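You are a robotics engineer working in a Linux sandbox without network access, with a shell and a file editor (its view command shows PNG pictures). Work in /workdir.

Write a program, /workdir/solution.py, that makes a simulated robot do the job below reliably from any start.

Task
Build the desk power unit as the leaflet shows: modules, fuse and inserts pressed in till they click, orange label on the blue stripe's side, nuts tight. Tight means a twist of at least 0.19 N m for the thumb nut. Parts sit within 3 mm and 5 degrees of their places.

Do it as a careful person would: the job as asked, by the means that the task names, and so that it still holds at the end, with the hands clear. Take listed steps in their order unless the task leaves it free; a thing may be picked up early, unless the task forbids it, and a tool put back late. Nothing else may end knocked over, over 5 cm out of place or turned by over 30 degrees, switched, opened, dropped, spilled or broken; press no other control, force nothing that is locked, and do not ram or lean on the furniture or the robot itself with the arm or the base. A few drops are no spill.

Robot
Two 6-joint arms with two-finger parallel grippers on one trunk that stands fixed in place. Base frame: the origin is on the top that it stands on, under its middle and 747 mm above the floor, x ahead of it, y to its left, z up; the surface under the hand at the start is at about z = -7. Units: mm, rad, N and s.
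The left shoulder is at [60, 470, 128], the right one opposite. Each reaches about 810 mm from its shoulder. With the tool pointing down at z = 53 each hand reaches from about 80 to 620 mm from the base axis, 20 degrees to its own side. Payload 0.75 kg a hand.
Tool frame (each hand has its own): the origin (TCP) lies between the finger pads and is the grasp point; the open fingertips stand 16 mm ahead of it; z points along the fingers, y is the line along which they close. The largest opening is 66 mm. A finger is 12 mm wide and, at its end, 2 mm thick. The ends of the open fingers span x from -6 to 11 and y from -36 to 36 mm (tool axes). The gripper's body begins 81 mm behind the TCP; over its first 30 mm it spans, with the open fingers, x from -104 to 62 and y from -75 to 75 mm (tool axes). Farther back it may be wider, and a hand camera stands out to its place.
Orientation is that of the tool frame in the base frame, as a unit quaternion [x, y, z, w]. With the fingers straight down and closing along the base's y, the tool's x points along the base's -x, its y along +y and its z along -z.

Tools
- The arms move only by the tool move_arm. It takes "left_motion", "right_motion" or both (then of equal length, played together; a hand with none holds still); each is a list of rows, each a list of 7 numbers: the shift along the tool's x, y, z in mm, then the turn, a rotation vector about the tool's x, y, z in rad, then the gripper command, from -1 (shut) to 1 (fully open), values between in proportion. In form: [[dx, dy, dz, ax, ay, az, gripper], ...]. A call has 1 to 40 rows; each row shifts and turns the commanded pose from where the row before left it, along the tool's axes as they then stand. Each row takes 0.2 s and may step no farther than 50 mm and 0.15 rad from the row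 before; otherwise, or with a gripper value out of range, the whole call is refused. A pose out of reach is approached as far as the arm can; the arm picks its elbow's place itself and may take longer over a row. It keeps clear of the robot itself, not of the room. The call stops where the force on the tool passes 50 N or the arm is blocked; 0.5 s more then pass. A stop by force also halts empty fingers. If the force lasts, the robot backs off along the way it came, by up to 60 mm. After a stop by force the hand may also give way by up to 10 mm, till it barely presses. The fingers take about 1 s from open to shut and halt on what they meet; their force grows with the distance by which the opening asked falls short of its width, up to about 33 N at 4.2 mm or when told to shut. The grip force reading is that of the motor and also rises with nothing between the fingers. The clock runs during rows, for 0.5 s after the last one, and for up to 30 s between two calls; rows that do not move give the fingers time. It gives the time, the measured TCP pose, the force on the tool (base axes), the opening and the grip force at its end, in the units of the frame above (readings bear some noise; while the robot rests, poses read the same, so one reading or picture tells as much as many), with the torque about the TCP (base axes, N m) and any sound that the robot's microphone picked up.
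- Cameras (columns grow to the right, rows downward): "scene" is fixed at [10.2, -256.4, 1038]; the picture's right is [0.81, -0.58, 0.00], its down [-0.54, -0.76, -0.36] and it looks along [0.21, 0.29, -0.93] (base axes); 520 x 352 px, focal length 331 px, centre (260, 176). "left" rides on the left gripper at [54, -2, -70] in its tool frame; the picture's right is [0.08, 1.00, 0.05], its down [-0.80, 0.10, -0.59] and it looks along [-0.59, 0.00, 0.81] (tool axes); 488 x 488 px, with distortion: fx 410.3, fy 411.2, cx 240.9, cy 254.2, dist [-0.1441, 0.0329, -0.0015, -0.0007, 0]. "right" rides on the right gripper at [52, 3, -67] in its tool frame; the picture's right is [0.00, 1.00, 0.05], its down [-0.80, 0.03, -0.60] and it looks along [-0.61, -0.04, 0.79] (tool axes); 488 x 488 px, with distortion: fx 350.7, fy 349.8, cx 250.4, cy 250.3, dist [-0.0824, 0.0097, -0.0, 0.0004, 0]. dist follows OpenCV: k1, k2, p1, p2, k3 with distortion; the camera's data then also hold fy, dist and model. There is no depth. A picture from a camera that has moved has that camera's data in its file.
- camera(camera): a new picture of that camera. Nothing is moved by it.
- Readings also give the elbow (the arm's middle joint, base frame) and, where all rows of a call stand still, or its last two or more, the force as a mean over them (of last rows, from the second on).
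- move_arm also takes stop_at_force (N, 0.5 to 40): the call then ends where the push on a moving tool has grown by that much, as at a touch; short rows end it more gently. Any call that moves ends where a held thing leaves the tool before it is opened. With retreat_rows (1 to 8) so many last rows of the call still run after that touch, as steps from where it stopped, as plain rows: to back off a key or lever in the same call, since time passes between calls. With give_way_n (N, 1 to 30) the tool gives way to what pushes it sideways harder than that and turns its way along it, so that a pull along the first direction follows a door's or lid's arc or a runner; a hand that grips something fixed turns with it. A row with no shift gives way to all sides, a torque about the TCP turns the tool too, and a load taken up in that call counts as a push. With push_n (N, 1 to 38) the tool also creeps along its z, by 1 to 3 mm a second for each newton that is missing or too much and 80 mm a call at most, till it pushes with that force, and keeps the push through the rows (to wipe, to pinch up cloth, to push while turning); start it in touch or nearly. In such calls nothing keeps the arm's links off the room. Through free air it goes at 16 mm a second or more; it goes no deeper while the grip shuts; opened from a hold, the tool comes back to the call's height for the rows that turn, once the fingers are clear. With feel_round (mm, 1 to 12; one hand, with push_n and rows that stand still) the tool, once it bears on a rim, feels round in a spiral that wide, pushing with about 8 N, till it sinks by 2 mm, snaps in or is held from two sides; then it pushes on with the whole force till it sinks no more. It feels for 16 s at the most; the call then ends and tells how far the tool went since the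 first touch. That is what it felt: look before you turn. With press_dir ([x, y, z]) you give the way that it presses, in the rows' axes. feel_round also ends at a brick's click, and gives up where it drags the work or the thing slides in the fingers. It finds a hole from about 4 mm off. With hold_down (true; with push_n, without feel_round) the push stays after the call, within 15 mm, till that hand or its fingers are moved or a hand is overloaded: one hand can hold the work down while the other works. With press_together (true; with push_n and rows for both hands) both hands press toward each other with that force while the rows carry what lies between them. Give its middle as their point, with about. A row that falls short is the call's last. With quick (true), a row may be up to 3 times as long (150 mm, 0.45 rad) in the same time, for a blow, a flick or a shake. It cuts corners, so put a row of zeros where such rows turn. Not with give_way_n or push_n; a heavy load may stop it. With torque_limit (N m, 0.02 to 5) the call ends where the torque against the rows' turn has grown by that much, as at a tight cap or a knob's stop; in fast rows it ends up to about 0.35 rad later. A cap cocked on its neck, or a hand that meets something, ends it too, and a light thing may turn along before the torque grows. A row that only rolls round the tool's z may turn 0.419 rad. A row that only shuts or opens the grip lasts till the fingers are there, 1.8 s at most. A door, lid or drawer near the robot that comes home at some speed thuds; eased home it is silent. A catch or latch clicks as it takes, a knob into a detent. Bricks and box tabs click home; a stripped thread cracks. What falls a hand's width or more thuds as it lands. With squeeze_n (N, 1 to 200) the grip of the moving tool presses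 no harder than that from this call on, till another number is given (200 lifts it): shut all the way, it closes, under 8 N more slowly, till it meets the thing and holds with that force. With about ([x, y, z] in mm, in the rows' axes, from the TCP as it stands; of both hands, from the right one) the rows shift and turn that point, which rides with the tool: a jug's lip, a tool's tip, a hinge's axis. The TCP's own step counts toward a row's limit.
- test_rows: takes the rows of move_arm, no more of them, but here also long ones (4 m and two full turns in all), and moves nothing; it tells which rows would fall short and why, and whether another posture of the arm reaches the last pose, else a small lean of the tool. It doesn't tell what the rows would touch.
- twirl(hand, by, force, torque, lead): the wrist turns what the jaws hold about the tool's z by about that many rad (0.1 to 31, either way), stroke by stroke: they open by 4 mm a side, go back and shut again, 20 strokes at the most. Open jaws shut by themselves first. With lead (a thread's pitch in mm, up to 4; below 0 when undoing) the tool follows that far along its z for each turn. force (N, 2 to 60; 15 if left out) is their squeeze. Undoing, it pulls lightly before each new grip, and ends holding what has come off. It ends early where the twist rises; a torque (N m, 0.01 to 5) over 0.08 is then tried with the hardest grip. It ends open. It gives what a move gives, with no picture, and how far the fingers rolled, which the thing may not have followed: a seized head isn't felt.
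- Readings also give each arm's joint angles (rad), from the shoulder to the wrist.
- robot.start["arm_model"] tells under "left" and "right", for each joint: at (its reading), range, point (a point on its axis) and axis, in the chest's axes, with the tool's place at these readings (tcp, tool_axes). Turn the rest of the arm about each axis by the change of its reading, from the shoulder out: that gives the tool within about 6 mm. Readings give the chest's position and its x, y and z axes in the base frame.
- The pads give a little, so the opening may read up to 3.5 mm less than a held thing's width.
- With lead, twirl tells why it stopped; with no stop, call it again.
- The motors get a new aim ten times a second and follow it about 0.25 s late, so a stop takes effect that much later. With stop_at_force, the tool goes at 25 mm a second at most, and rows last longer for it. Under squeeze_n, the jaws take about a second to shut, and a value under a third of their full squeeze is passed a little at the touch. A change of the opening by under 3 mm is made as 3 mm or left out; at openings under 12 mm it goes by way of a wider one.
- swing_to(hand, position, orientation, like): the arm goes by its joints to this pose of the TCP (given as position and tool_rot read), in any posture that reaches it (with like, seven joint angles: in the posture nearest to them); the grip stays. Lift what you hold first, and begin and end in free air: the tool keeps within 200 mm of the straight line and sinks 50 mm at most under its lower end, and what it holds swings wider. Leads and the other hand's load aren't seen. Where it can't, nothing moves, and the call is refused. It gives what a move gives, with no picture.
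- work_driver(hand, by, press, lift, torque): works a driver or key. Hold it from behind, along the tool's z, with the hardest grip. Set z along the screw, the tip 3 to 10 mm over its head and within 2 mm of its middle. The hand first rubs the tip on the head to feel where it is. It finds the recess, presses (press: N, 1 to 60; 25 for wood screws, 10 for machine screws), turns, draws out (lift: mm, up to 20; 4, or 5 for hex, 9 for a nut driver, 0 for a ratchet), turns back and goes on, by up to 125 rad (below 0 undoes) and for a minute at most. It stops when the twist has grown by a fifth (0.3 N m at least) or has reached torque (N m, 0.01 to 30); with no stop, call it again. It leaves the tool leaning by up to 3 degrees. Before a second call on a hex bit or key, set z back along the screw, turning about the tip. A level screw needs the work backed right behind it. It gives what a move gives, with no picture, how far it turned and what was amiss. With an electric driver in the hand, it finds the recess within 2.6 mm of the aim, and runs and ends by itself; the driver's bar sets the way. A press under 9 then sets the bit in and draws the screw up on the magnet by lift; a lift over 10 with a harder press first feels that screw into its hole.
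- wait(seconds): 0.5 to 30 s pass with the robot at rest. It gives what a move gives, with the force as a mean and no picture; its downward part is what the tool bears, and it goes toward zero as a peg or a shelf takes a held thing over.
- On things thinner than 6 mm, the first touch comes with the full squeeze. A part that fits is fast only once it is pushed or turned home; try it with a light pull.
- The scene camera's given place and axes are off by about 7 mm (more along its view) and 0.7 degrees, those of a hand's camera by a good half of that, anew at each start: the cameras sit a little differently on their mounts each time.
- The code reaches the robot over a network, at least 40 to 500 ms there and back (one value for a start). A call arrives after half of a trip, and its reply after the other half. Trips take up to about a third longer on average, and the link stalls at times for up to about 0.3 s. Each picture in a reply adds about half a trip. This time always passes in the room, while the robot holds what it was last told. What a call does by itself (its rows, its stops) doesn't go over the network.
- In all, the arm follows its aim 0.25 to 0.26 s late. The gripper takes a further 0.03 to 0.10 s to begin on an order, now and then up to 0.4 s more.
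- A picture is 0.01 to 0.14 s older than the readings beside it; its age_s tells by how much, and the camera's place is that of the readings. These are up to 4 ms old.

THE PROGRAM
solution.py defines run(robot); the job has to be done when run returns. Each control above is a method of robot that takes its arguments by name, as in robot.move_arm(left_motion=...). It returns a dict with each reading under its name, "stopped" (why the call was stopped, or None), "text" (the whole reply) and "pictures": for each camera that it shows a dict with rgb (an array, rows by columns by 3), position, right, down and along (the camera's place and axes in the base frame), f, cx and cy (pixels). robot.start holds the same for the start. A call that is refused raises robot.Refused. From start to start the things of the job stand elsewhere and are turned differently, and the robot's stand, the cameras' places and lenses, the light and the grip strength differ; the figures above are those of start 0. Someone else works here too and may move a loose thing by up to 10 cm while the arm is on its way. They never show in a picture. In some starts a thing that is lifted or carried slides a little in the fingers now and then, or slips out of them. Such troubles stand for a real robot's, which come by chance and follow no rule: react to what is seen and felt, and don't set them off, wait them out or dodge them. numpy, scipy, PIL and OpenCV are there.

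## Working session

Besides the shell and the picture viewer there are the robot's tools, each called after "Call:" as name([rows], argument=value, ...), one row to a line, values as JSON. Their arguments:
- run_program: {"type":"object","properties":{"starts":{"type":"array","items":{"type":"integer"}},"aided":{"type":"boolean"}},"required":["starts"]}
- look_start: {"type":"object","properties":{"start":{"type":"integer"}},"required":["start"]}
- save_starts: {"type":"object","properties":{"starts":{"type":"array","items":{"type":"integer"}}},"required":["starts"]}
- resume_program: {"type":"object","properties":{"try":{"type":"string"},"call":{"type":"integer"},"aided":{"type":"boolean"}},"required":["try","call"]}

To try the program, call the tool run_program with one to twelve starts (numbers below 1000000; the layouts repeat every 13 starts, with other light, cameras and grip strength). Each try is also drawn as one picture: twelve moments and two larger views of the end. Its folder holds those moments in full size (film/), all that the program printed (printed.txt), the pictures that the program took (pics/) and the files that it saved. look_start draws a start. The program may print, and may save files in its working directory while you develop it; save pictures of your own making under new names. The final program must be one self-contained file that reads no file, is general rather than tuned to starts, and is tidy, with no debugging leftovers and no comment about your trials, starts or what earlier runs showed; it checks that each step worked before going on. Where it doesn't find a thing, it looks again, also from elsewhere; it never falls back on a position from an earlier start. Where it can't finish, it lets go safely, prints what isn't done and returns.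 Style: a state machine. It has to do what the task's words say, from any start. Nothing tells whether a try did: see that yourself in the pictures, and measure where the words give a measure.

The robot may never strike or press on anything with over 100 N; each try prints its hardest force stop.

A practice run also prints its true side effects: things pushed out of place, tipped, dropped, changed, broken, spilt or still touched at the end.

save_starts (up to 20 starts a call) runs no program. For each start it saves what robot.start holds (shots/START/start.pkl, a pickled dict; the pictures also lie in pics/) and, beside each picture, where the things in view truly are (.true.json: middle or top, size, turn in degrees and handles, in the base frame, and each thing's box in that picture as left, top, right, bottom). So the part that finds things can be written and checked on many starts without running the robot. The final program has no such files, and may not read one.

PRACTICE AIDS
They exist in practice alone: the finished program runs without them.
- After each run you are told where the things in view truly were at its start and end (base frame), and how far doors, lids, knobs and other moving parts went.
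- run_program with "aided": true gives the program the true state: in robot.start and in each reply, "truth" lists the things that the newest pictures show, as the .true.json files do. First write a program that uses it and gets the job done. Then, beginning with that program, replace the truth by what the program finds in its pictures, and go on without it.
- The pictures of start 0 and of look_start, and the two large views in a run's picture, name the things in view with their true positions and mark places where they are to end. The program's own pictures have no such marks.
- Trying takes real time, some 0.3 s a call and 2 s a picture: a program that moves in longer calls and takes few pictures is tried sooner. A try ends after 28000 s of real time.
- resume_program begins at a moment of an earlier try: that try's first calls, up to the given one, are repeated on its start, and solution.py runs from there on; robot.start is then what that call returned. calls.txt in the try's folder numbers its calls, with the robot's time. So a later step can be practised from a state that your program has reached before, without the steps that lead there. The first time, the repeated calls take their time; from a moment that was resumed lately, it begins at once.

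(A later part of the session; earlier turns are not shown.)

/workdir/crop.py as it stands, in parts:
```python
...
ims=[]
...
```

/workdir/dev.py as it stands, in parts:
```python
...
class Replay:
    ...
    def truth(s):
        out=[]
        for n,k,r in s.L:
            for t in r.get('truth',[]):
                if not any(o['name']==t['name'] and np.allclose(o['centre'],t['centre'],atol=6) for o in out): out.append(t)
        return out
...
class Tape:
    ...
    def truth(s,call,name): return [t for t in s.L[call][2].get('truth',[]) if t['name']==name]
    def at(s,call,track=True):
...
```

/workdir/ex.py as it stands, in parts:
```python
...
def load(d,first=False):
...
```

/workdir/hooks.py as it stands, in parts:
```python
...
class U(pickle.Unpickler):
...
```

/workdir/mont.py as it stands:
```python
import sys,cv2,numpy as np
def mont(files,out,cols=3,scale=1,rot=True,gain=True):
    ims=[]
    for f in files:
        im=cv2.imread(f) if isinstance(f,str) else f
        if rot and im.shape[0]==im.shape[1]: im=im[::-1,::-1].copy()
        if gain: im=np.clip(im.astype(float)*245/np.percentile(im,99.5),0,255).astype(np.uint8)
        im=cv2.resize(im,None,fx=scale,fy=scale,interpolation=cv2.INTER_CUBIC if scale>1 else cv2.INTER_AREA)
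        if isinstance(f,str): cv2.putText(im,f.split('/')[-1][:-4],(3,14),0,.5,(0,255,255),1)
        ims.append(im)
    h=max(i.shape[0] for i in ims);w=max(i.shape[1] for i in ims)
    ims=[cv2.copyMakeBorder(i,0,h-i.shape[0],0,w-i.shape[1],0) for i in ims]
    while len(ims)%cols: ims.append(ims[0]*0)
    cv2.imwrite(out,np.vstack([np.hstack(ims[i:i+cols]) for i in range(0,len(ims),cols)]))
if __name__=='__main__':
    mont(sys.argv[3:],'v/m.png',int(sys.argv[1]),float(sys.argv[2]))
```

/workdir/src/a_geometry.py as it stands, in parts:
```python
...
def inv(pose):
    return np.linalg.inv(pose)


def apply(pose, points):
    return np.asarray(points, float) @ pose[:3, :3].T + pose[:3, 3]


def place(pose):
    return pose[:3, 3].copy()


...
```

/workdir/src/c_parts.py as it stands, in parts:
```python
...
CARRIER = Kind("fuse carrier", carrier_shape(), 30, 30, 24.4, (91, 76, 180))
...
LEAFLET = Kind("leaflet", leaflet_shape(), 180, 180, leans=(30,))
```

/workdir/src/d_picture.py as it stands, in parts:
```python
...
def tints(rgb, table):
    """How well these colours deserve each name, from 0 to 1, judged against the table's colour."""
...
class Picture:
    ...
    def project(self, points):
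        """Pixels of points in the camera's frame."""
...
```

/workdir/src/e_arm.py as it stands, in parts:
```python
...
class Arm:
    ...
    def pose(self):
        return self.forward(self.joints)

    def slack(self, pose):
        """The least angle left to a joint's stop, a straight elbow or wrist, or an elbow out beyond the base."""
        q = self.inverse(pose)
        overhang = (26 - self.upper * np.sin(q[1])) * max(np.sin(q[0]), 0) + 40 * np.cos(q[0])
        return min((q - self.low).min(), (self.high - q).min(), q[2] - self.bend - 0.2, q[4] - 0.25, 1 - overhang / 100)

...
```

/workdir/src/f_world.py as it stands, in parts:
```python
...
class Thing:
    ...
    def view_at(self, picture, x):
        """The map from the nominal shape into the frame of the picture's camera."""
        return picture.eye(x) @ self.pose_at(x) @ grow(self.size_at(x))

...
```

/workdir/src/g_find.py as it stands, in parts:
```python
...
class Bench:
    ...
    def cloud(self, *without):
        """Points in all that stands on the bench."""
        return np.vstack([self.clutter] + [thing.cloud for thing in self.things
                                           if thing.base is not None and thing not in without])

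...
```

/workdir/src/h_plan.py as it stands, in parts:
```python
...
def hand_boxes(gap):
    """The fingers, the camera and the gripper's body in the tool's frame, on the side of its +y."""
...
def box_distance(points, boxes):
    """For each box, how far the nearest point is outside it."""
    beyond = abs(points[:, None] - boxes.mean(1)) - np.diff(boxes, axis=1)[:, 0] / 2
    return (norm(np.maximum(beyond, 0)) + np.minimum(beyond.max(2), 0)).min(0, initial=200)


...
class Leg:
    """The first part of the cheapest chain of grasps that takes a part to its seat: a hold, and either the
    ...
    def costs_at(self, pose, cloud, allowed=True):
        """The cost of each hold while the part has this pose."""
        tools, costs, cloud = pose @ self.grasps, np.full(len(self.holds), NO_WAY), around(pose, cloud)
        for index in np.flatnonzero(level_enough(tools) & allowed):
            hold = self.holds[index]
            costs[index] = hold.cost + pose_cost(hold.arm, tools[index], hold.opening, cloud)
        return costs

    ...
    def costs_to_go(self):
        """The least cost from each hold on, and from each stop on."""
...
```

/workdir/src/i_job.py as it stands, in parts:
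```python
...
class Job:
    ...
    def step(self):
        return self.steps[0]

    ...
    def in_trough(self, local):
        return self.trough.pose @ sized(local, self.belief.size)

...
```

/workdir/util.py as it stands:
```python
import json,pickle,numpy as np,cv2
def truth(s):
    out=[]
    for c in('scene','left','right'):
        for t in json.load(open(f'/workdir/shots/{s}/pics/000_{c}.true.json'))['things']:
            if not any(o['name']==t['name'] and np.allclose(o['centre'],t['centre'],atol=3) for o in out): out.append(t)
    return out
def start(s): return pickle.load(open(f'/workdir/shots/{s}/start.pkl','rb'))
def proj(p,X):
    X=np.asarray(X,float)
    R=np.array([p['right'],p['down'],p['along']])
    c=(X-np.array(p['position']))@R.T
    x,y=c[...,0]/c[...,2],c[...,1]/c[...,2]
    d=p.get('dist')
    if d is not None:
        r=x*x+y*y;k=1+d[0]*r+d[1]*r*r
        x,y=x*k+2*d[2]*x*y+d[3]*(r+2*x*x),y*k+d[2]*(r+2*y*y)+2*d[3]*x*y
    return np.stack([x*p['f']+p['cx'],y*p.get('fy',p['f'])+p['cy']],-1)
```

```bash
cd /workdir && cat tr.py; sed -n '/choose network insert call 359/,/choose network insert call 4/p' runs/029_start110/out.txt | cut -c1-200 | head -90; head -22 runs/029_start110/out.txt | grep -i "insert" | cut -c1-220
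```

```text
# tr.py RUN name from to [v]: truth of a thing near the trough + calls
import sys,glob,pickle,numpy as np
f=open(glob.glob('/workdir/runs/%s*'%sys.argv[1])[0]+'/log.pkl','rb');a,b=map(int,sys.argv[3:5]);i=-1
R=lambda v,n=1:' '.join('%g'%round(float(x),n) for x in v)
while i<b:
    try:n,k,r=pickle.load(f)
    except EOFError: break
    if n=='note': continue
    i+=1
    if i<a: continue
    if n=='camera': print(i,'  cam',[(R(t['centre']),t['yaw'],t['tilt']) for t in r.get('truth',[]) if t['name'].startswith(sys.argv[2])])
    elif len(sys.argv)>5:
        h='left' if 'left_motion' in k or k.get('hand')=='left' else 'right';m=np.array(k.get(h+'_motion',[[0]*7]))
        print(i,h[0],len(m),R(m.sum(0)[:3]),'r%.2f g%.1f'%(m[:,5].sum(),m[-1,6]),*[x for x in k if 'motion' not in x],'|',R(r[h+'_position']),'| F',R(r[h+'_contact_force'],0),'T',r[h+'_ft_torque'][2],'gap',r[h+'_finger_gap'],(r['stopped'] or '')[28:70],r.get('heard') or '')
== choose network insert call 359 t665 cpu73
== plan network insert call 359 t665 cpu73
  leg right pitch -5 cost 10.9 [ 336.9 -383.2   12.5] sq None (array([ 310., -360.]), np.float64(1.5707963267948966), 85, 0)
== inspect network insert call 359 t665 cpu76
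   id | network insert | 0.89 | 0.81@596,-237,0 y-168 l85  | 0.80@596,-237,0 y11 l85 
   #362 network i q0.67 c1.00 x0.5 n35  
== plan network insert call 362 t673 cpu77
== hunt network insert call 362 t673 cpu77
   id | network insert | 0.95@613,-230,0 y120 l85 {85/0:3.9 85/90:3.6 85/180:3.5 85/270:3.7} | 0.95 | 0.94@613,-230,0 y-150 l85 
   #369 network i q0.50 c0.83 x0.6 n19  
== plan network insert call 369 t684 cpu79
  leg right pitch -30 cost 34.4 [ 615.8 -227.    11.9]  None (array([ 310., -360.]), np.float64(1.0471975511965976), 85, 0)
== inspect network insert call 369 t684 cpu81
   id | network insert | 1.14@632,-215,0 y0 l85 {85/0:5.2 85/90:2.7 85/180:4.2 85/270:2.8} | 0.88 | 0.85@632,-215,0 y180 l85 
   #372 network i q0.71 c0.84 x1.3 n69  
== plan network insert call 372 t694 cpu82
  leg right pitch -26 cost 29.6 [ 628.  -214.1   12.2]  None (array([ 310., -360.]), np.float64(1.5707963267948966), 85, 0)
== inspect network insert call 372 t694 cpu85
   id | network insert | 1.16@632,-215,0 y0 l85 {85/0:9.9 85/90:4.9 85/180:7.8 85/270:5.3} | 1.14@636,-213,0 y0 l85  | 0.88@636,-213,0 y180 l85 
   #375 network i q0.69 c0.87 x0.5 n69  
== pick network insert call 375 t701 cpu86
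   #377 network i q0.64 c1.00 x0.7 n112 {85/0:15.6 85/90:7.6 85/180:12.2 85/270:7.8} 
gap 18.7 24.009641188494957 [-0.3 -0.6  2.4 -0.  -0.  -0. ]
TROUBLE the right hand did not get where it was sent
== recover network insert call 384 t718 cpu86
   slid 0.5057055564906107 0.5473737102724534 [-0.2 -0.4  0.7  0.1  0.6 -2.7]
   #387 network i q0.55 c0.94 x2.6 n93  
   id | socket trough | 0.99@365,15,0 y98 l0 {0/0:60.1 0/180:70.1} | 0.75
   #392 socket tr q0.67 c0.82 x1.2 n216  
== plan network insert call 392 t732 cpu87
  leg right pitch 10 cost 32.6 [ 619.1 -215.2   11.2] sq None (array([ 310., -360.]), np.float64(2.0943951023931953), 85, 0)
== inspect network insert call 392 t732 cpu89
   id | network insert | 1.39@632,-215,0 y0 l85 {85/0:5.9 85/90:4.3 85/180:5.5 85/270:4.3} | 1.37@635,-213,0 y9 l85  | 1.33@635,-213,0 y-170 l85 
   #395 network i q0.84 c1.00 x0.9 n56  
== pick network insert call 395 t742 cpu91
   #397 network i q0.77 c1.00 x1.1 n72 {85/0:11.6 85/90:8.3 85/180:11.2 85/270:8.3} 
TROUBLE the right hand did not get where it was sent
== recover network insert call 400 t754 cpu91
   id | socket trough | 0.99@365,15,0 y98 l0 {0/0:66.0 0/180:78.0} | 0.75
   #403 socket tr q0.68 c0.82 x1.1 n216  
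== plan network insert call 403 t762 cpu92
  leg right pitch -11 cost 27.7 [ 626.8 -214.4   11.8]  None (array([ 310., -360.]), np.float64(1.5707963267948966), 85, 0)
== inspect network insert call 403 t762 cpu95
   id | network insert | 1.14@632,-215,0 y0 l85 {85/0:15.9 85/90:11.2 85/180:15.0 85/270:11.0} | 1.11@631,-214,0 y9 l85  | 0.90@631,-214,0 y-170 l85 
   #406 network i q0.71 c0.78 x0.7 n60  
== pick network insert call 406 t770 cpu96
   #408 network i q0.68 c1.00 x1.0 n112 {85/0:22.0 85/90:14.9 85/180:19.9 85/270:14.4} 
gap 19.3 24.04737142422142 [-2.5  2.8 -6.4 -0.   0.  -0. ]
TROUBLE the right hand did not get where it was sent
== recover network insert call 413 t784 cpu97
   #416 network i q0.69 c0.89 x1.5 n90  
   id | socket trough | 0.99@365,15,0 y98 l0 {0/0:71.8 0/180:85.8} | 0.75
   #421 socket tr q0.67 c0.82 x1.0 n216  
== plan network insert call 421 t797 cpu97
  leg right pitch 10 cost 35.5 [ 619.1 -215.2   10.9] sq None (array([ 310., -360.]), np.float64(2.0943951023931953), 85, 0)
== inspect network insert call 421 t797 cpu100
   id | network insert | 1.35@632,-215,0 y0 l85 {85/0:5.0 85/90:3.4 85/180:4.6 85/270:3.4} | 1.35@627,-212,0 y-28 l85  | 1.09@627,-212,0 y151 l85 
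   #424 network i q0.79 c1.00 x2.5 n48  
== plan network insert call 424 t807 cpu102
  leg right pitch 30 cost 19.9 [ 626.5 -220.8    7.8]  None (array([ 310., -360.]), np.float64(2.0943951023931953), 85, 0)
== inspect network insert call 424 t807 cpu104
   id | network insert | 1.36@632,-215,0 y0 l85 {85/0:9.3 85/90:6.4 85/180:8.9 85/270:6.4} | 1.34@628,-212,0 y-21 l85  | 1.10@628,-212,0 y158 l85 
   #428 network i q0.79 c1.00 x0.3 n38  
== pick network insert call 428 t824 cpu106
   #430 network i q0.83 c1.00 x0.3 n81 {85/0:15.8 85/90:11.9 85/180:15.4 85/270:11.9} 
gap 27.3 27.023573897371527 [ 1.4 -1.1  1.1  0.   0.  -0. ]
   #437 network i q0.86 c1.00 x1.8 n79  
== relay network insert call 437 t839 cpu106
   slid 0.6796891448601982 0.8474222889709049 [ 0.4  0.3 -0.1 -0.2  3.  -0. ]
   #441 network i q0.85 c1.00 x1.0 n79  
== plan network insert call 444 t853 cpu107
  leg right pitch -40 cost 7.8 [ 316.7 -371.6   10.9] sq 0 
== inspect network insert call 444 t853 cpu109
   id | network insert | 1.13@310,-360,0 y120 l85 {85/0:4.3 85/90:3.1 85/180:3.6 85/270:2.8} | 1.10@310,-361,0 y123 l85  | 0.88@310,-361,0 y-56 l85 
   #447 network i q0.71 c0.71 x0.8 n50  
== pick network insert call 447 t861 cpu111
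   #449 network i q0.77 c1.00 x1.0 n94 {85/0:10.8 85/90:7.1 85/180:8.2 85/270:7.4} 
gap 17.0 17.691592570981175 [0.4 0.1 0.7 0.  0.  0. ]
   #455 network i q0.73 c0.98 x0.6 n82  
== bring network insert call 455 t874 cpu111
   #457 socket tr q0.77 c0.92 x1.4 n342  
== enter network insert call 458 t884 cpu111
   #459 network i q0.65 c1.00 x1.0 n82  
   #459 socket tr q0.78 c0.96 x0.4 n348  
   #461 network i q0.63 c1.00 x0.9 n83  
   #461 socket tr q0.78 c0.96 x0.3 n362  
   #463 network i q0.67 c1.00 x0.4 n82  
   #463 socket tr q0.78 c0.96 x0.5 n366  
  down h10.6 [ 0.5  0.1 10.2 -0.2  0.2 -0.1] 
   #467 network i q0.75 c1.00 x0.6 n72  
   id | network insert | 1.18@326,-387,0 y-154 l85 {85/0:9.4 85/90:7.6 85/180:9.0 85/270:7.6} | 0.93@619,-225,0 y120 l85  | 0.93@326,-387,0 y25 l85 
   id | network insert | 1.02@329,-372,0 y-171 l85 {85/0:3.5 85/90:5.1 85/180:3.1 85/270:5.1} | 0.97@329,-372,0 y8 l85  | 0.93@619,-225,0 y120 l85 
```

```bash
cd /workdir && python tr.py 029_start110 network 370 437 v | cut -c1-170; python mont.py 4 0.5 runs/029_start110/f0362.jpg runs/029_start110/f0369.jpg runs/029_start110/f0372.jpg runs/029_start110/f0377.jpg runs/029_start110/f0397.jpg runs/029_start110/f0408.jpg runs/029_start110/f0428.jpg runs/029_start110/f0430.jpg
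```

```text
370 r 1 -0 0 -0 r0.00 g0.3 | 325.5 -424.1 235.5 | F -4 -1 -3 T -0.02 gap 43.0  
371 r 19 -106.7 -216.6 191.6 r2.05 g0.3 | 591.1 -235.9 99.3 | F -9 -5 -1 T -0.01 gap 43.0  
372   cam [('643 -211 0', 5.0, 85), ('382 -38 40', -81.0, 0)]
373 r 1 0 0 -0 r0.00 g0.2 | 592.1 -235.3 100 | F -3 -1 0 T 0.01 gap 39.9  
374 r 5 2.7 10.1 -4.9 r0.21 g0.2 | 583.6 -227.5 88.8 | F 11 5 -1 T -0.03 gap 39.9  
375   cam [('643 -211 0', 5.0, 85), ('382 -38 40', -81.0, 0)]
376 r 7 -11.9 -1.8 74.7 r-0.00 g0.2 | 624.3 -210.6 42 | F -10 -6 1 T 0.08 gap 39.9  
377   cam [('643 -211 0', 5.0, 85), ('382 -38 40', -81.0, 0)]
378 r 12 5.2 0.5 7.4 r0.00 g0.2 | 626.1 -209.9 40.7 | F -2 -2 6 T 0.17 gap 39.9  
379 r 9 7.2 0.5 5.3 r-0.00 g0.2 | 623.4 -210.4 36.8 | F -12 -6 9 T 0.36 gap 39.9  
380 r 8 1.5 1.8 22.9 r-0.00 g0.2 | 631.4 -207.7 15.5 | F -10 -7 11 T 0.44 gap 39.9  
381 r 4 -0.1 1.3 -0 r-0.00 g0.2 | 631.4 -207.7 15.5 | F -11 -7 10 T 0.4 gap 39.9  
382 r 4 -0.1 0.8 -0 r0.00 g0.2 | 631.3 -207.1 14.2 | F -12 -7 10 T 0.45 gap 39.9  
383 r 1 0 -0 0 r0.00 g-1.0 squeeze_n | 632.6 -207 13.7 | F -3 -3 8 T 0.31 gap 18.7  
384 r 7 -17.8 -0.8 -30.5 r0.00 g-1.0 | 626.8 -208.7 17.8 | F 2 1 -5 T 0.02 gap 18.7  
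385 r 9 -15.2 -1 -31.5 r0.00 g-1.0 | 626.3 -209.1 52.4 | F 2 1 -6 T 0.02 gap 18.7  
386 r 4 16.9 0.4 27.7 r0.05 g-1.0 | 627 -207.6 41.4 | F 3 1 2 T 0.0 gap 18.7  
387   cam [('639 -211 27', 8.0, 86), ('382 -38 40', -81.0, 0)]
388 r 11 14 -1.9 23.9 r0.05 g-1.0 | 627.4 -207.8 16.9 | F 1 0 2 T -0.02 gap 18.7  
389 r 1 0 -0 -0 r-0.00 g-0.0 squeeze_n | 626.2 -208.2 14.6 | F -9 -4 2 T 0.01 gap 31.5  
390 r 8 -13.5 2.5 -46.5 r-0.00 g-0.0 | 616.2 -212.5 45.9 | F 11 5 -2 T 0.01 gap 31.5  
391 r 14 272.8 -116.8 -280.4 r0.27 g-0.0 | 302.6 -402.4 244.7 | F 6 2 2 T 0.01 gap 31.5  
392   cam [('640 -211 0', 8.0, 85), ('382 -38 40', -81.0, 0)]
393 r 1 0 0 0 r-0.00 g0.0 | 301.6 -403.1 244.6 | F 6 2 3 T -0.02 gap 34.6  
394 r 27 -123.3 -181 179.1 r-3.15 g0.0 | 610.4 -222.5 100.5 | F -12 -6 -2 T 0.03 gap 34.6  
395   cam [('640 -211 0', 8.0, 85), ('382 -38 40', -81.0, 0)]
396 r 7 2.1 -12.2 63.1 r-0.12 g0.0 | 623.9 -207.5 47.6 | F -12 -7 6 T 0.24 gap 34.6  
397   cam [('640 -211 0', 8.0, 85), ('382 -38 40', -81.0, 0)]
398 r 12 -7.8 2.5 16.5 r0.02 g0.0 | 621.4 -205.8 37.8 | F -16 -8 11 T 0.51 gap 34.6  
399 r 7 -1.3 3.4 4.8 r0.02 g0.0 | 621.9 -205.9 37.9 | F 0 2 16 T 0.67 gap 34.6  
400 r 8 -2.8 2.7 24.7 r0.02 g0.0 | 627.2 -205 37.8 | F -17 -10 34 T 2.0 gap 34.6  
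401 r 9 10.6 -1.1 -51.9 r-0.00 g0.0 | 618.2 -209.5 38.3 | F -0 2 -1 T 0.01 gap 34.6  
402 r 28 90.7 197.1 -236 r3.25 g0.0 | 304.3 -403 240 | F 6 2 2 T 0.04 gap 34.6  
403   cam [('640 -211 0', 8.0, 85), ('382 -38 40', -81.0, 0)]
404 r 1 0 0 0 r-0.00 g0.2 | 303.8 -403 240 | F 6 2 2 T -0.02 gap 39.7  
405 r 12 -288.4 94.8 182.2 r-0.47 g0.2 | 579.3 -236.2 92.9 | F -12 -6 -2 T -0.01 gap 39.7  
406   cam [('640 -211 0', 8.0, 85), ('382 -38 40', -81.0, 0)]
407 r 7 -41.4 0.5 66.6 r0.01 g0.2 | 629 -210.6 36.3 | F -15 -7 -1 T 0.05 gap 39.7  
408   cam [('640 -211 0', 8.0, 85), ('382 -38 40', -81.0, 0)]
409 r 8 0.7 0.8 22.9 r-0.01 g0.2 | 633.3 -207.3 21.2 | F -20 -12 6 T 0.49 gap 39.7  
410 r 10 4.5 -0.9 6.8 r0.03 g0.2 | 633.3 -207.4 21.1 | F -19 -10 11 T 0.87 gap 39.7  
411 r 10 3.2 -0.1 6.7 r0.03 g0.2 | 632.9 -207.5 20.9 | F -16 -10 16 T 1.23 gap 39.7  
412 r 1 0 0 0 r-0.00 g-1.0 squeeze_n | 632 -205.5 20.8 | F -17 -10 17 T 1.04 gap 19.3  
413 r 7 -9.8 -1.1 -34.5 r0.00 g-1.0 | 628.9 -206.9 27.6 | F -8 -4 -1 T 0.02 gap 19.3  
414 r 8 -2.4 -0.3 -21.3 r0.00 g-1.0 | 629.3 -208 56 | F -8 -3 -1 T 0.02 gap 19.3  
415 r 4 -1.3 -1.6 2 r0.06 g-1.0 | 629.9 -210.9 37.7 | F 20 9 -2 T 0.01 gap 19.3  
416   cam [('637 -215 16', -1.0, 85), ('382 -38 40', -81.0, 0)]
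417 r 8 3.2 1.4 16.9 r0.01 g-1.0 | 632.9 -209.3 33.9 | F 10 4 6 T 0.34 gap 19.3  
418 r 1 0 -0 -0 r0.00 g-0.0 squeeze_n | 632.9 -209.3 33.9 | F 6 1 4 T 0.39 gap 32.3  
419 r 7 -5.2 -1 -39.1 r0.00 g-0.0 | 626.8 -212.4 58.2 | F 9 4 -2 T -0.01 gap 32.3  
420 r 15 321.9 -111.7 -223.8 r0.29 g-0.0 | 303.2 -403.5 241.1 | F -4 0 -4 T -0.01 gap 32.3  
421   cam [('633 -211 0', -23.0, 85), ('382 -38 40', -81.0, 0)]
422 r 1 0 -0 0 r-0.00 g0.0 | 303.2 -403.5 241.1 | F -4 -1 -3 T -0.01 gap 32.3  
423 r 27 -118.6 -180.6 172.6 r-3.14 g0.0 | 609.2 -220.8 105.9 | F -15 -8 -2 T 0.02 gap 32.3  
424   cam [('633 -211 0', -23.0, 85), ('382 -38 40', -81.0, 0)]
425 r 1 -0 0 -0 r-0.00 g0.3 | 609.4 -220 100.7 | F 9 5 2 T 0.03 gap 43.3  
426 r 40 58.2 61.1 -60.4 r5.21 g0.3 | 293.7 -224.6 104.5 | F -5 -2 -2 T -0.04 gap 43.3  
427 r 11 113.2 310.9 56.6 r0.02 g0.3 | 631.2 -221.2 107.3 | F -14 -5 -2 T -0.06 gap 43.3  
428   cam [('633 -211 0', -23.0, 85), ('382 -38 40', -81.0, 0)]
429 r 9 -45.6 -2.6 66.3 r-0.01 g0.3 | 626.4 -224.6 31.7 | F 1 0 3 T 0.12 gap 43.3  
430   cam [('633 -211 0', -23.0, 85), ('382 -38 40', -81.0, 0)]
431 r 10 -5.3 -0 4.9 r-0.01 g0.3 | 625.2 -226.2 24 | F 2 1 3 T 0.13 gap 43.3  
432 r 8 4 -1.1 18.1 r0.00 g0.3 | 628.5 -217.9 8.1 | F -13 -4 3 T -0.1 gap 43.3  
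433 r 5 0.7 -0.5 1 r-0.00 g0.3 | 628.5 -217.9 8.1 | F -14 -5 3 T -0.12 gap 43.0  
434 r 5 0.7 -0.5 1 r-0.00 g0.3 | 629 -217.6 8.1 | F -13 -4 5 T -0.12 gap 43.0  
435 r 1 0 0 0 r0.00 g-1.0 squeeze_n | 628.1 -214.5 7.5 | F -3 -0 2 T 0.03 gap 27.3  
436 r 7 18.6 1.3 -30 r-0.01 g-1.0 | 625.8 -214.7 19.9 | F 3 1 -6 T -0.1 gap 27.3  
437   cam [('630 -208 12', -16.0, 85), ('382 -38 40', -81.0, 0)]
```

View /workdir/v/m.png

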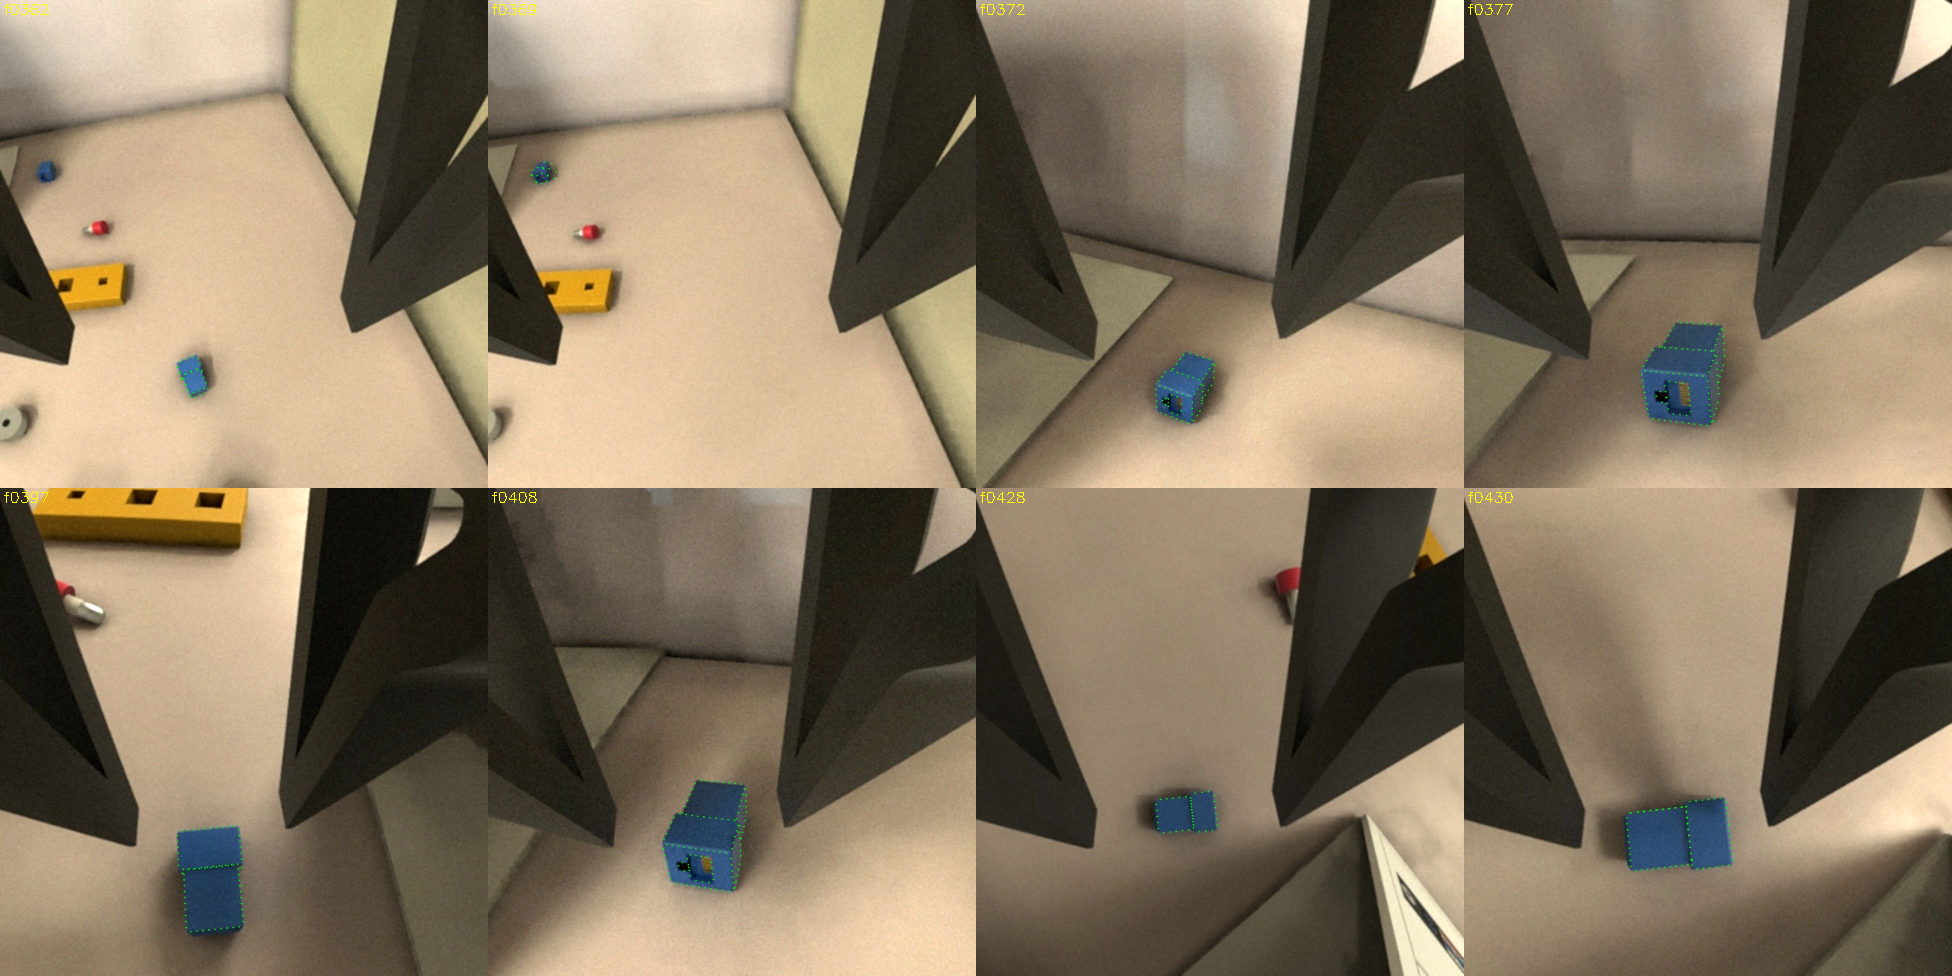

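```bash
cd /workdir && ls runs/029_start110/state3[5-9]* runs/029_start110/state42*; cat > t6.py <<'EOF'
# options of the planner at a checkpoint: t6.py RUN call
from dev import *
import sys,dev
T=Tape(sys.argv[1])
for call in map(int,sys.argv[2:]):
    n,_,p=[x for x in T.states if x[0]<=call][-1];hooks.G=vars(dev);hooks.R=T;j=hooks.U(open(p,'rb')).load()
    for t in j.bench.things:
        if t is not j.trough: t.shape=t.kind.shape
    t0=time.time();L=Leg(j.arms,j.bench,j.part,[j.in_trough(s) for s in j.step.seats],[]);print(p,'%.1fs'%(time.time()-t0),place(j.part.pose),[(t.cloud.min(0),t.cloud.max(0)) for t in j.bench.things if t.kind is LEAFLET])
    first=L.costs_at(j.part.pose,L.cloud);held=L.costs_to_go()[0]
    for i in np.argsort(first+held)[:7]:
        h=L.holds[i];t=j.part.pose@h.grasp;loc=apply(inv(t),L.cloud);loc[:,1]=abs(loc[:,1])
        print('  %s first %.1f togo %.1f w%.0f slack %.2f'%(h.arm.name,first[i],held[i],h.width,h.arm.slack(t)),'z',t[:3,2],'y',t[:3,1],box_distance(loc,hand_boxes(h.opening)).round())
EOF
python t6.py 029_start110 372 424; python - <<'EOF'
import util
print([t for t in util.truth(6) if t['name']=='leaflet'])
EOF
```

```text
runs/029_start110/state356_check.pkl
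runs/029_start110/state359_choose.pkl
runs/029_start110/state359_plan.pkl
runs/029_start110/state362_hunt.pkl
runs/029_start110/state362_plan.pkl
runs/029_start110/state369_plan.pkl
runs/029_start110/state372_plan.pkl
runs/029_start110/state384_recover.pkl
runs/029_start110/state392_plan.pkl
runs/029_start110/state421_plan.pkl
runs/029_start110/state424_plan.pkl
/workdir/runs/029_start110/state372_plan.pkl 2.3s [ 652.5 -212.    -0.4] [(array([ 478.9, -172.5,   -6.9]), array([676.9, 286. , 274.6]))]
  right first 17.8 togo 11.8 w24 slack 0.43 z [ 0.4  0.2 -0.9] y [-0.4  0.9  0. ] [83. 66. 39.  4. 46. -1. -7.]
  right first 22.5 togo 10.8 w18 slack 0.42 z [ 0.4  0.  -0.9] y [ 0.1 -1.   0. ] [ 91.  71.  43.   1.  30. -14.  25.]
  right first 27.9 togo 12.4 w18 slack 0.22 z [ 0.6  0.  -0.8] y [ 0.1 -1.   0. ] [ 91.  72.  43.  -2.  24. -14.  16.]
  right first 30.3 togo 10.8 w18 slack 0.40 z [ 0.4  0.  -0.9] y [-0.1  1.  -0. ] [ 91.  73.  46.   3.  24. -14.  -5.]
  right first 41.9 togo 4.2 w18 slack 0.24 z [ 0.6  0.  -0.8] y [-0.1  1.  -0. ] [ 91.  72.  45.   0.  23. -14. -13.]
  right first 43.6 togo 11.8 w24 slack 0.34 z [ 0.4 -0.1 -0.9] y [-0.3 -1.   0. ] [ 88.  79.  52.   8.  30. -31.   4.]
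  right first 44.0 togo 13.4 w24 slack 0.41 z [ 0.6 -0.2 -0.8] y [-0.3 -1.   0. ] [ 88.  79.  52.   6.  11. -29.   7.]
/workdir/runs/029_start110/state424_plan.pkl 2.3s [ 641.9 -219.1   -1. ] [(array([ 478.6, -172.6,   -7.5]), array([677.1, 286.4, 274.4]))]
  right first 5.6 togo 14.3 w27 slack 0.32 z [ 0.1  0.5 -0.9] y [ 0.9 -0.4 -0.1] [73. 65. 48. 28. 43. 20. 48.]
  right first 7.1 togo 14.3 w27 slack 0.30 z [ 0.1  0.5 -0.9] y [-0.9  0.4  0.1] [73. 64. 45. 24. 56. 32.  3.]
  right first 7.3 togo 16.1 w27 slack 0.37 z [ 0.2  0.7 -0.7] y [-0.9  0.4  0.1] [73. 65. 49. 31. 44. 25. 41.]
  right first 7.4 togo 16.1 w27 slack 0.38 z [ 0.2  0.7 -0.7] y [ 0.9 -0.4 -0.1] [73. 66. 52. 36. 54. 40. 23.]
  right first 30.2 togo 11.0 w24 slack 0.24 z [ 0.2  0.  -1. ] y [-0.1 -1.  -0. ] [ 84.  67.  44.   6.  45. -20.  14.]
  right first 34.0 togo 11.8 w24 slack 0.42 z [ 0.4 -0.  -0.9] y [-0.1 -1.  -0. ] [ 85.  66.  40.  -1.  24. -21.  24.]
  right first 37.0 togo 13.4 w24 slack 0.33 z [ 0.6 -0.  -0.8] y [-0.1 -1.  -0. ] [ 86.  67.  40.  -4.  16. -19.   9.]
[{'name': 'leaflet', 'centre': [601.0, 63.0, 134.0], 'size': [450.0, 206.0, 284.0], 'yaw': -85.0, 'tilt': 0, 'foot_top_z': [-8.0, 276.0], 'box': [155, 19, 306, 135]}]
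```

```bash
cd /workdir && sed -n '/enter fuse carrier/,/choose cover/p' runs/029_start115/out.txt | grep -v "socket tr" | cut -c1-150; python tr.py 029_start115 "fuse" 560 640 | cut -c1-120
```

```text
== enter fuse carrier call 554 t1140 cpu92
   #555 fuse carr q0.76 c0.76 x0.4 n14  
   #557 fuse carr q0.79 c0.77 x0.1 n14  
   #562 fuse carr q0.79 c0.79 x0.1 n14  
  down h18.3 [-0.1  0.5 19.9 -0.2  2.   0.1] 
   ! 568 stopped in row 2 (right hand): it sank and bears again, or is held from two sides; the commanded pose is now the measured one  
   #569 fuse carr q0.73 c0.81 x0.0 n14  
  felt h13.5 [-0.6 -0.2 14.7  0.3  2.8 -0.4] 
   #571 fuse carr q0.71 c0.78 x0.1 n14  
  in h12.7 [-0.2  0.5 13.8 -0.   1.2 -0.4] 
   ! 572 stopped in row 2 (right hand): it sank and bears again, or is held from two sides; the commanded pose is now the measured one  
   #573 fuse carr q0.69 c0.75 x0.1 n14  
  felt h7.2 [-0.1 -0.   7.9  0.5  1.   0. ] 
   #575 fuse carr q0.68 c0.74 x0.1 n14  
  in h7.2 [-0.  -0.1  7.8  0.2  0.4 -0.2] 
== check fuse carrier call 577 t1179 cpu94
   #580 fuse carr q0.81 c1.00 x1.0 n25  
  check h5.6 [-0.1  0.   6.1  0.5 -0.5  0. ] 
== press fuse carrier call 580 t1183 cpu94
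  push [-3.4 -4.  15.8] False None
  push [ 4.9  9.2 27.1] False None
  push [ 6.1 11.9 32.3] False None
  push [ 7.2 14.6 41.3] False None
== check fuse carrier call 595 t1219 cpu95
   #598 fuse carr q0.83 c1.00 x1.7 n26  
  check h5.5 [ 0.2 -0.2  5.9  1.5  0.3  0. ] 
== press fuse carrier call 598 t1222 cpu95
  push [ 1.9  4.5 19.3] False None
  push [ 4.5  9.5 25.1] False None
  push [ 2.6  8.2 34.7] False None
  push [ 7.4 16.  39.8] False None
   ! 610 stopped in row 5 (right hand): the force on the tool passed its limit at 50 N (the readings are from after the stop); the commanded pose is n
  push [-0.3 -0.7  3.1] False stopped in row 5 (right hand): the force on the tool passed its limit at 50 N (the readings are from after the stop); th
== check fuse carrier call 611 t1252 cpu95
   #614 fuse carr q0.84 c1.00 x1.6 n25  
  check h5.1 [ 0.1 -0.1  5.5  1.4  0.2 -0. ] 
== press fuse carrier call 614 t1255 cpu96
  push [ 3.5  6.4 22.7] False None
  push [-3.2 -1.2 24.6] False None
  push [ 1.   5.2 28.5] False None
  push [ 7.6 15.5 38.7] False None
   ! 624 stopped in row 5 (right hand): the force on the tool passed its limit at 50 N (the readings are from after the stop); the commanded pose is n
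  push [0.4 0.7 4.3] False stopped in row 5 (right hand): the force on the tool passed its limit at 50 N (the readings are from after the stop); the c
== check fuse carrier call 625 t1280 cpu96
   #628 fuse carr q0.84 c1.00 x0.5 n25  
  check h3.0 [ 0.1 -0.1  3.3  0.4 -0.2 -0. ] 
TROUBLE the fuse carrier does not go home
== recover fuse carrier call 628 t1283 cpu96
== check fuse carrier call 631 t1290 cpu97
   #633 fuse carr q0.80 c1.00 x0.6 n27  
  check h1.4 [ 0.1 -0.1  1.5  0.7  0.1 -0. ] 
== press fuse carrier call 633 t1295 cpu97
  push [-2.6 -1.4 11.3] False None
   ! 643  snap 
  push [ 1.4  5.2 18.3] True None
  push [-0.4  3.2 20.3] True None
== check fuse carrier call 646 t1324 cpu98
   #649 fuse carr q0.79 c1.00 x0.6 n16  
  check h-0.3 [ 0.1 -0.1 -0.4  0.4  0.2 -0. ] ['right']
== choose cover frame call 649 t1327 cpu99
562   cam [('375 5 31', -97.0, 0), ('375 5 73', -53.0, 1)]
569   cam [('375 5 31', -97.0, 0), ('374 5 63', -53.0, 2)]
571   cam [('375 5 31', -97.0, 0), ('375 5 63', -53.0, 1)]
573   cam [('375 5 31', -97.0, 0), ('374 5 57', -53.0, 1)]
575   cam [('375 5 31', -97.0, 0), ('374 5 57', -53.0, 1)]
580   cam [('375 5 31', -97.0, 0), ('374 5 57', -53.0, 1)]
583   cam [('375 5 31', -97.0, 0), ('374 5 57', -53.0, 1)]
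598   cam [('375 5 31', -97.0, 0), ('374 4 55', -52.0, 4)]
601   cam [('375 5 31', -97.0, 0), ('374 4 55', -52.0, 4)]
614   cam [('375 5 31', -97.0, 0), ('374 4 55', -51.0, 4)]
617   cam [('375 5 31', -97.0, 0), ('374 4 55', -51.0, 4)]
628   cam [('375 5 31', -97.0, 0), ('374 4 52', -52.0, 2)]
631   cam [('375 5 31', -97.0, 0), ('374 4 52', -52.0, 2)]
633   cam [('375 5 31', -97.0, 0), ('374 4 52', -52.0, 2)]
636   cam [('375 5 31', -97.0, 0), ('374 4 52', -52.0, 2)]
```

```bash
cd /workdir && cat crop.py; grep -h -A1 "== pick fuse carrier" runs/029_start115/out.txt runs/029_start112/out.txt | grep "#"; grep -h -A1 "== pick fuse module" runs/029_start115/out.txt | grep "#"; cat > t7.py <<'EOF'
# raw crops round the part: t7.py RUN size calls...
from dev import *
import sys
T=Tape(sys.argv[1]);S=int(sys.argv[2]);ims=[]
for c in map(int,sys.argv[3:]):
    j,pic=T.at(c,False);rgb=pic.rgb
    t=tints(cv2.blur(rgb,(3,3)),pic.table_colour)['red' if j.part.kind is CARRIER else 'blue']
    u=pic.project(apply(j.part.view_at(pic,j.belief.x),Z*j.part.kind.top/2))
    u=np.clip(u,S//2,488-S//2).astype(int);g=rgb[u[1]-S//2:u[1]+S//2,u[0]-S//2:u[0]+S//2]
    g=(255*(np.clip(g/np.percentile(g,99.5),0,1))**.75).astype(np.uint8)[:,:,::-1];g=cv2.resize(g,(480,480),interpolation=cv2.INTER_CUBIC);cv2.putText(g,str(c),(5,20),0,.6,(0,255,255));ims.append(g)
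mont(ims,'v/m.png',4,1)
EOF
```

```text
# crop.py COLS SIZE(px of 488) OUT files : centre crops around the finger tips
import sys,cv2
from mont import mont
ims=[]
for f in sys.argv[4:]:
    im=cv2.imread(f);k=im.shape[0]/488;r=int(int(sys.argv[2])*k/2);u,v=int(248*k),int(215*k)
    im=cv2.resize(im[v-r:v+r,u-r:u+r],(int(sys.argv[3]),)*2,interpolation=cv2.INTER_CUBIC)[::-1,::-1].copy();cv2.putText(im,f.split('/')[-1][:-4],(3,14),0,.5,(0,255,255),1);ims.append(im)
mont(ims,'v/m.png',int(sys.argv[1]),1,rot=False)
   #526 fuse carr q0.65 c1.00 x1.1 n52 {91/0:16.1 76/0:13.3} 
   #543 fuse carr q0.83 c1.00 x1.0 n28 {91/0:7.7 76/0:4.9} 
   #484 fuse carr q0.85 c1.00 x1.0 n27 {91/0:13.6 76/0:10.7} 
   #98 fuse modu q0.62 c1.00 x1.5 n190 {0/0:25.7 0/90:22.5} 
```

```bash
cd /workdir && python t7.py 029_start115 130 98 526 562 569 575 580 598 601
```

```text
(no output)
```

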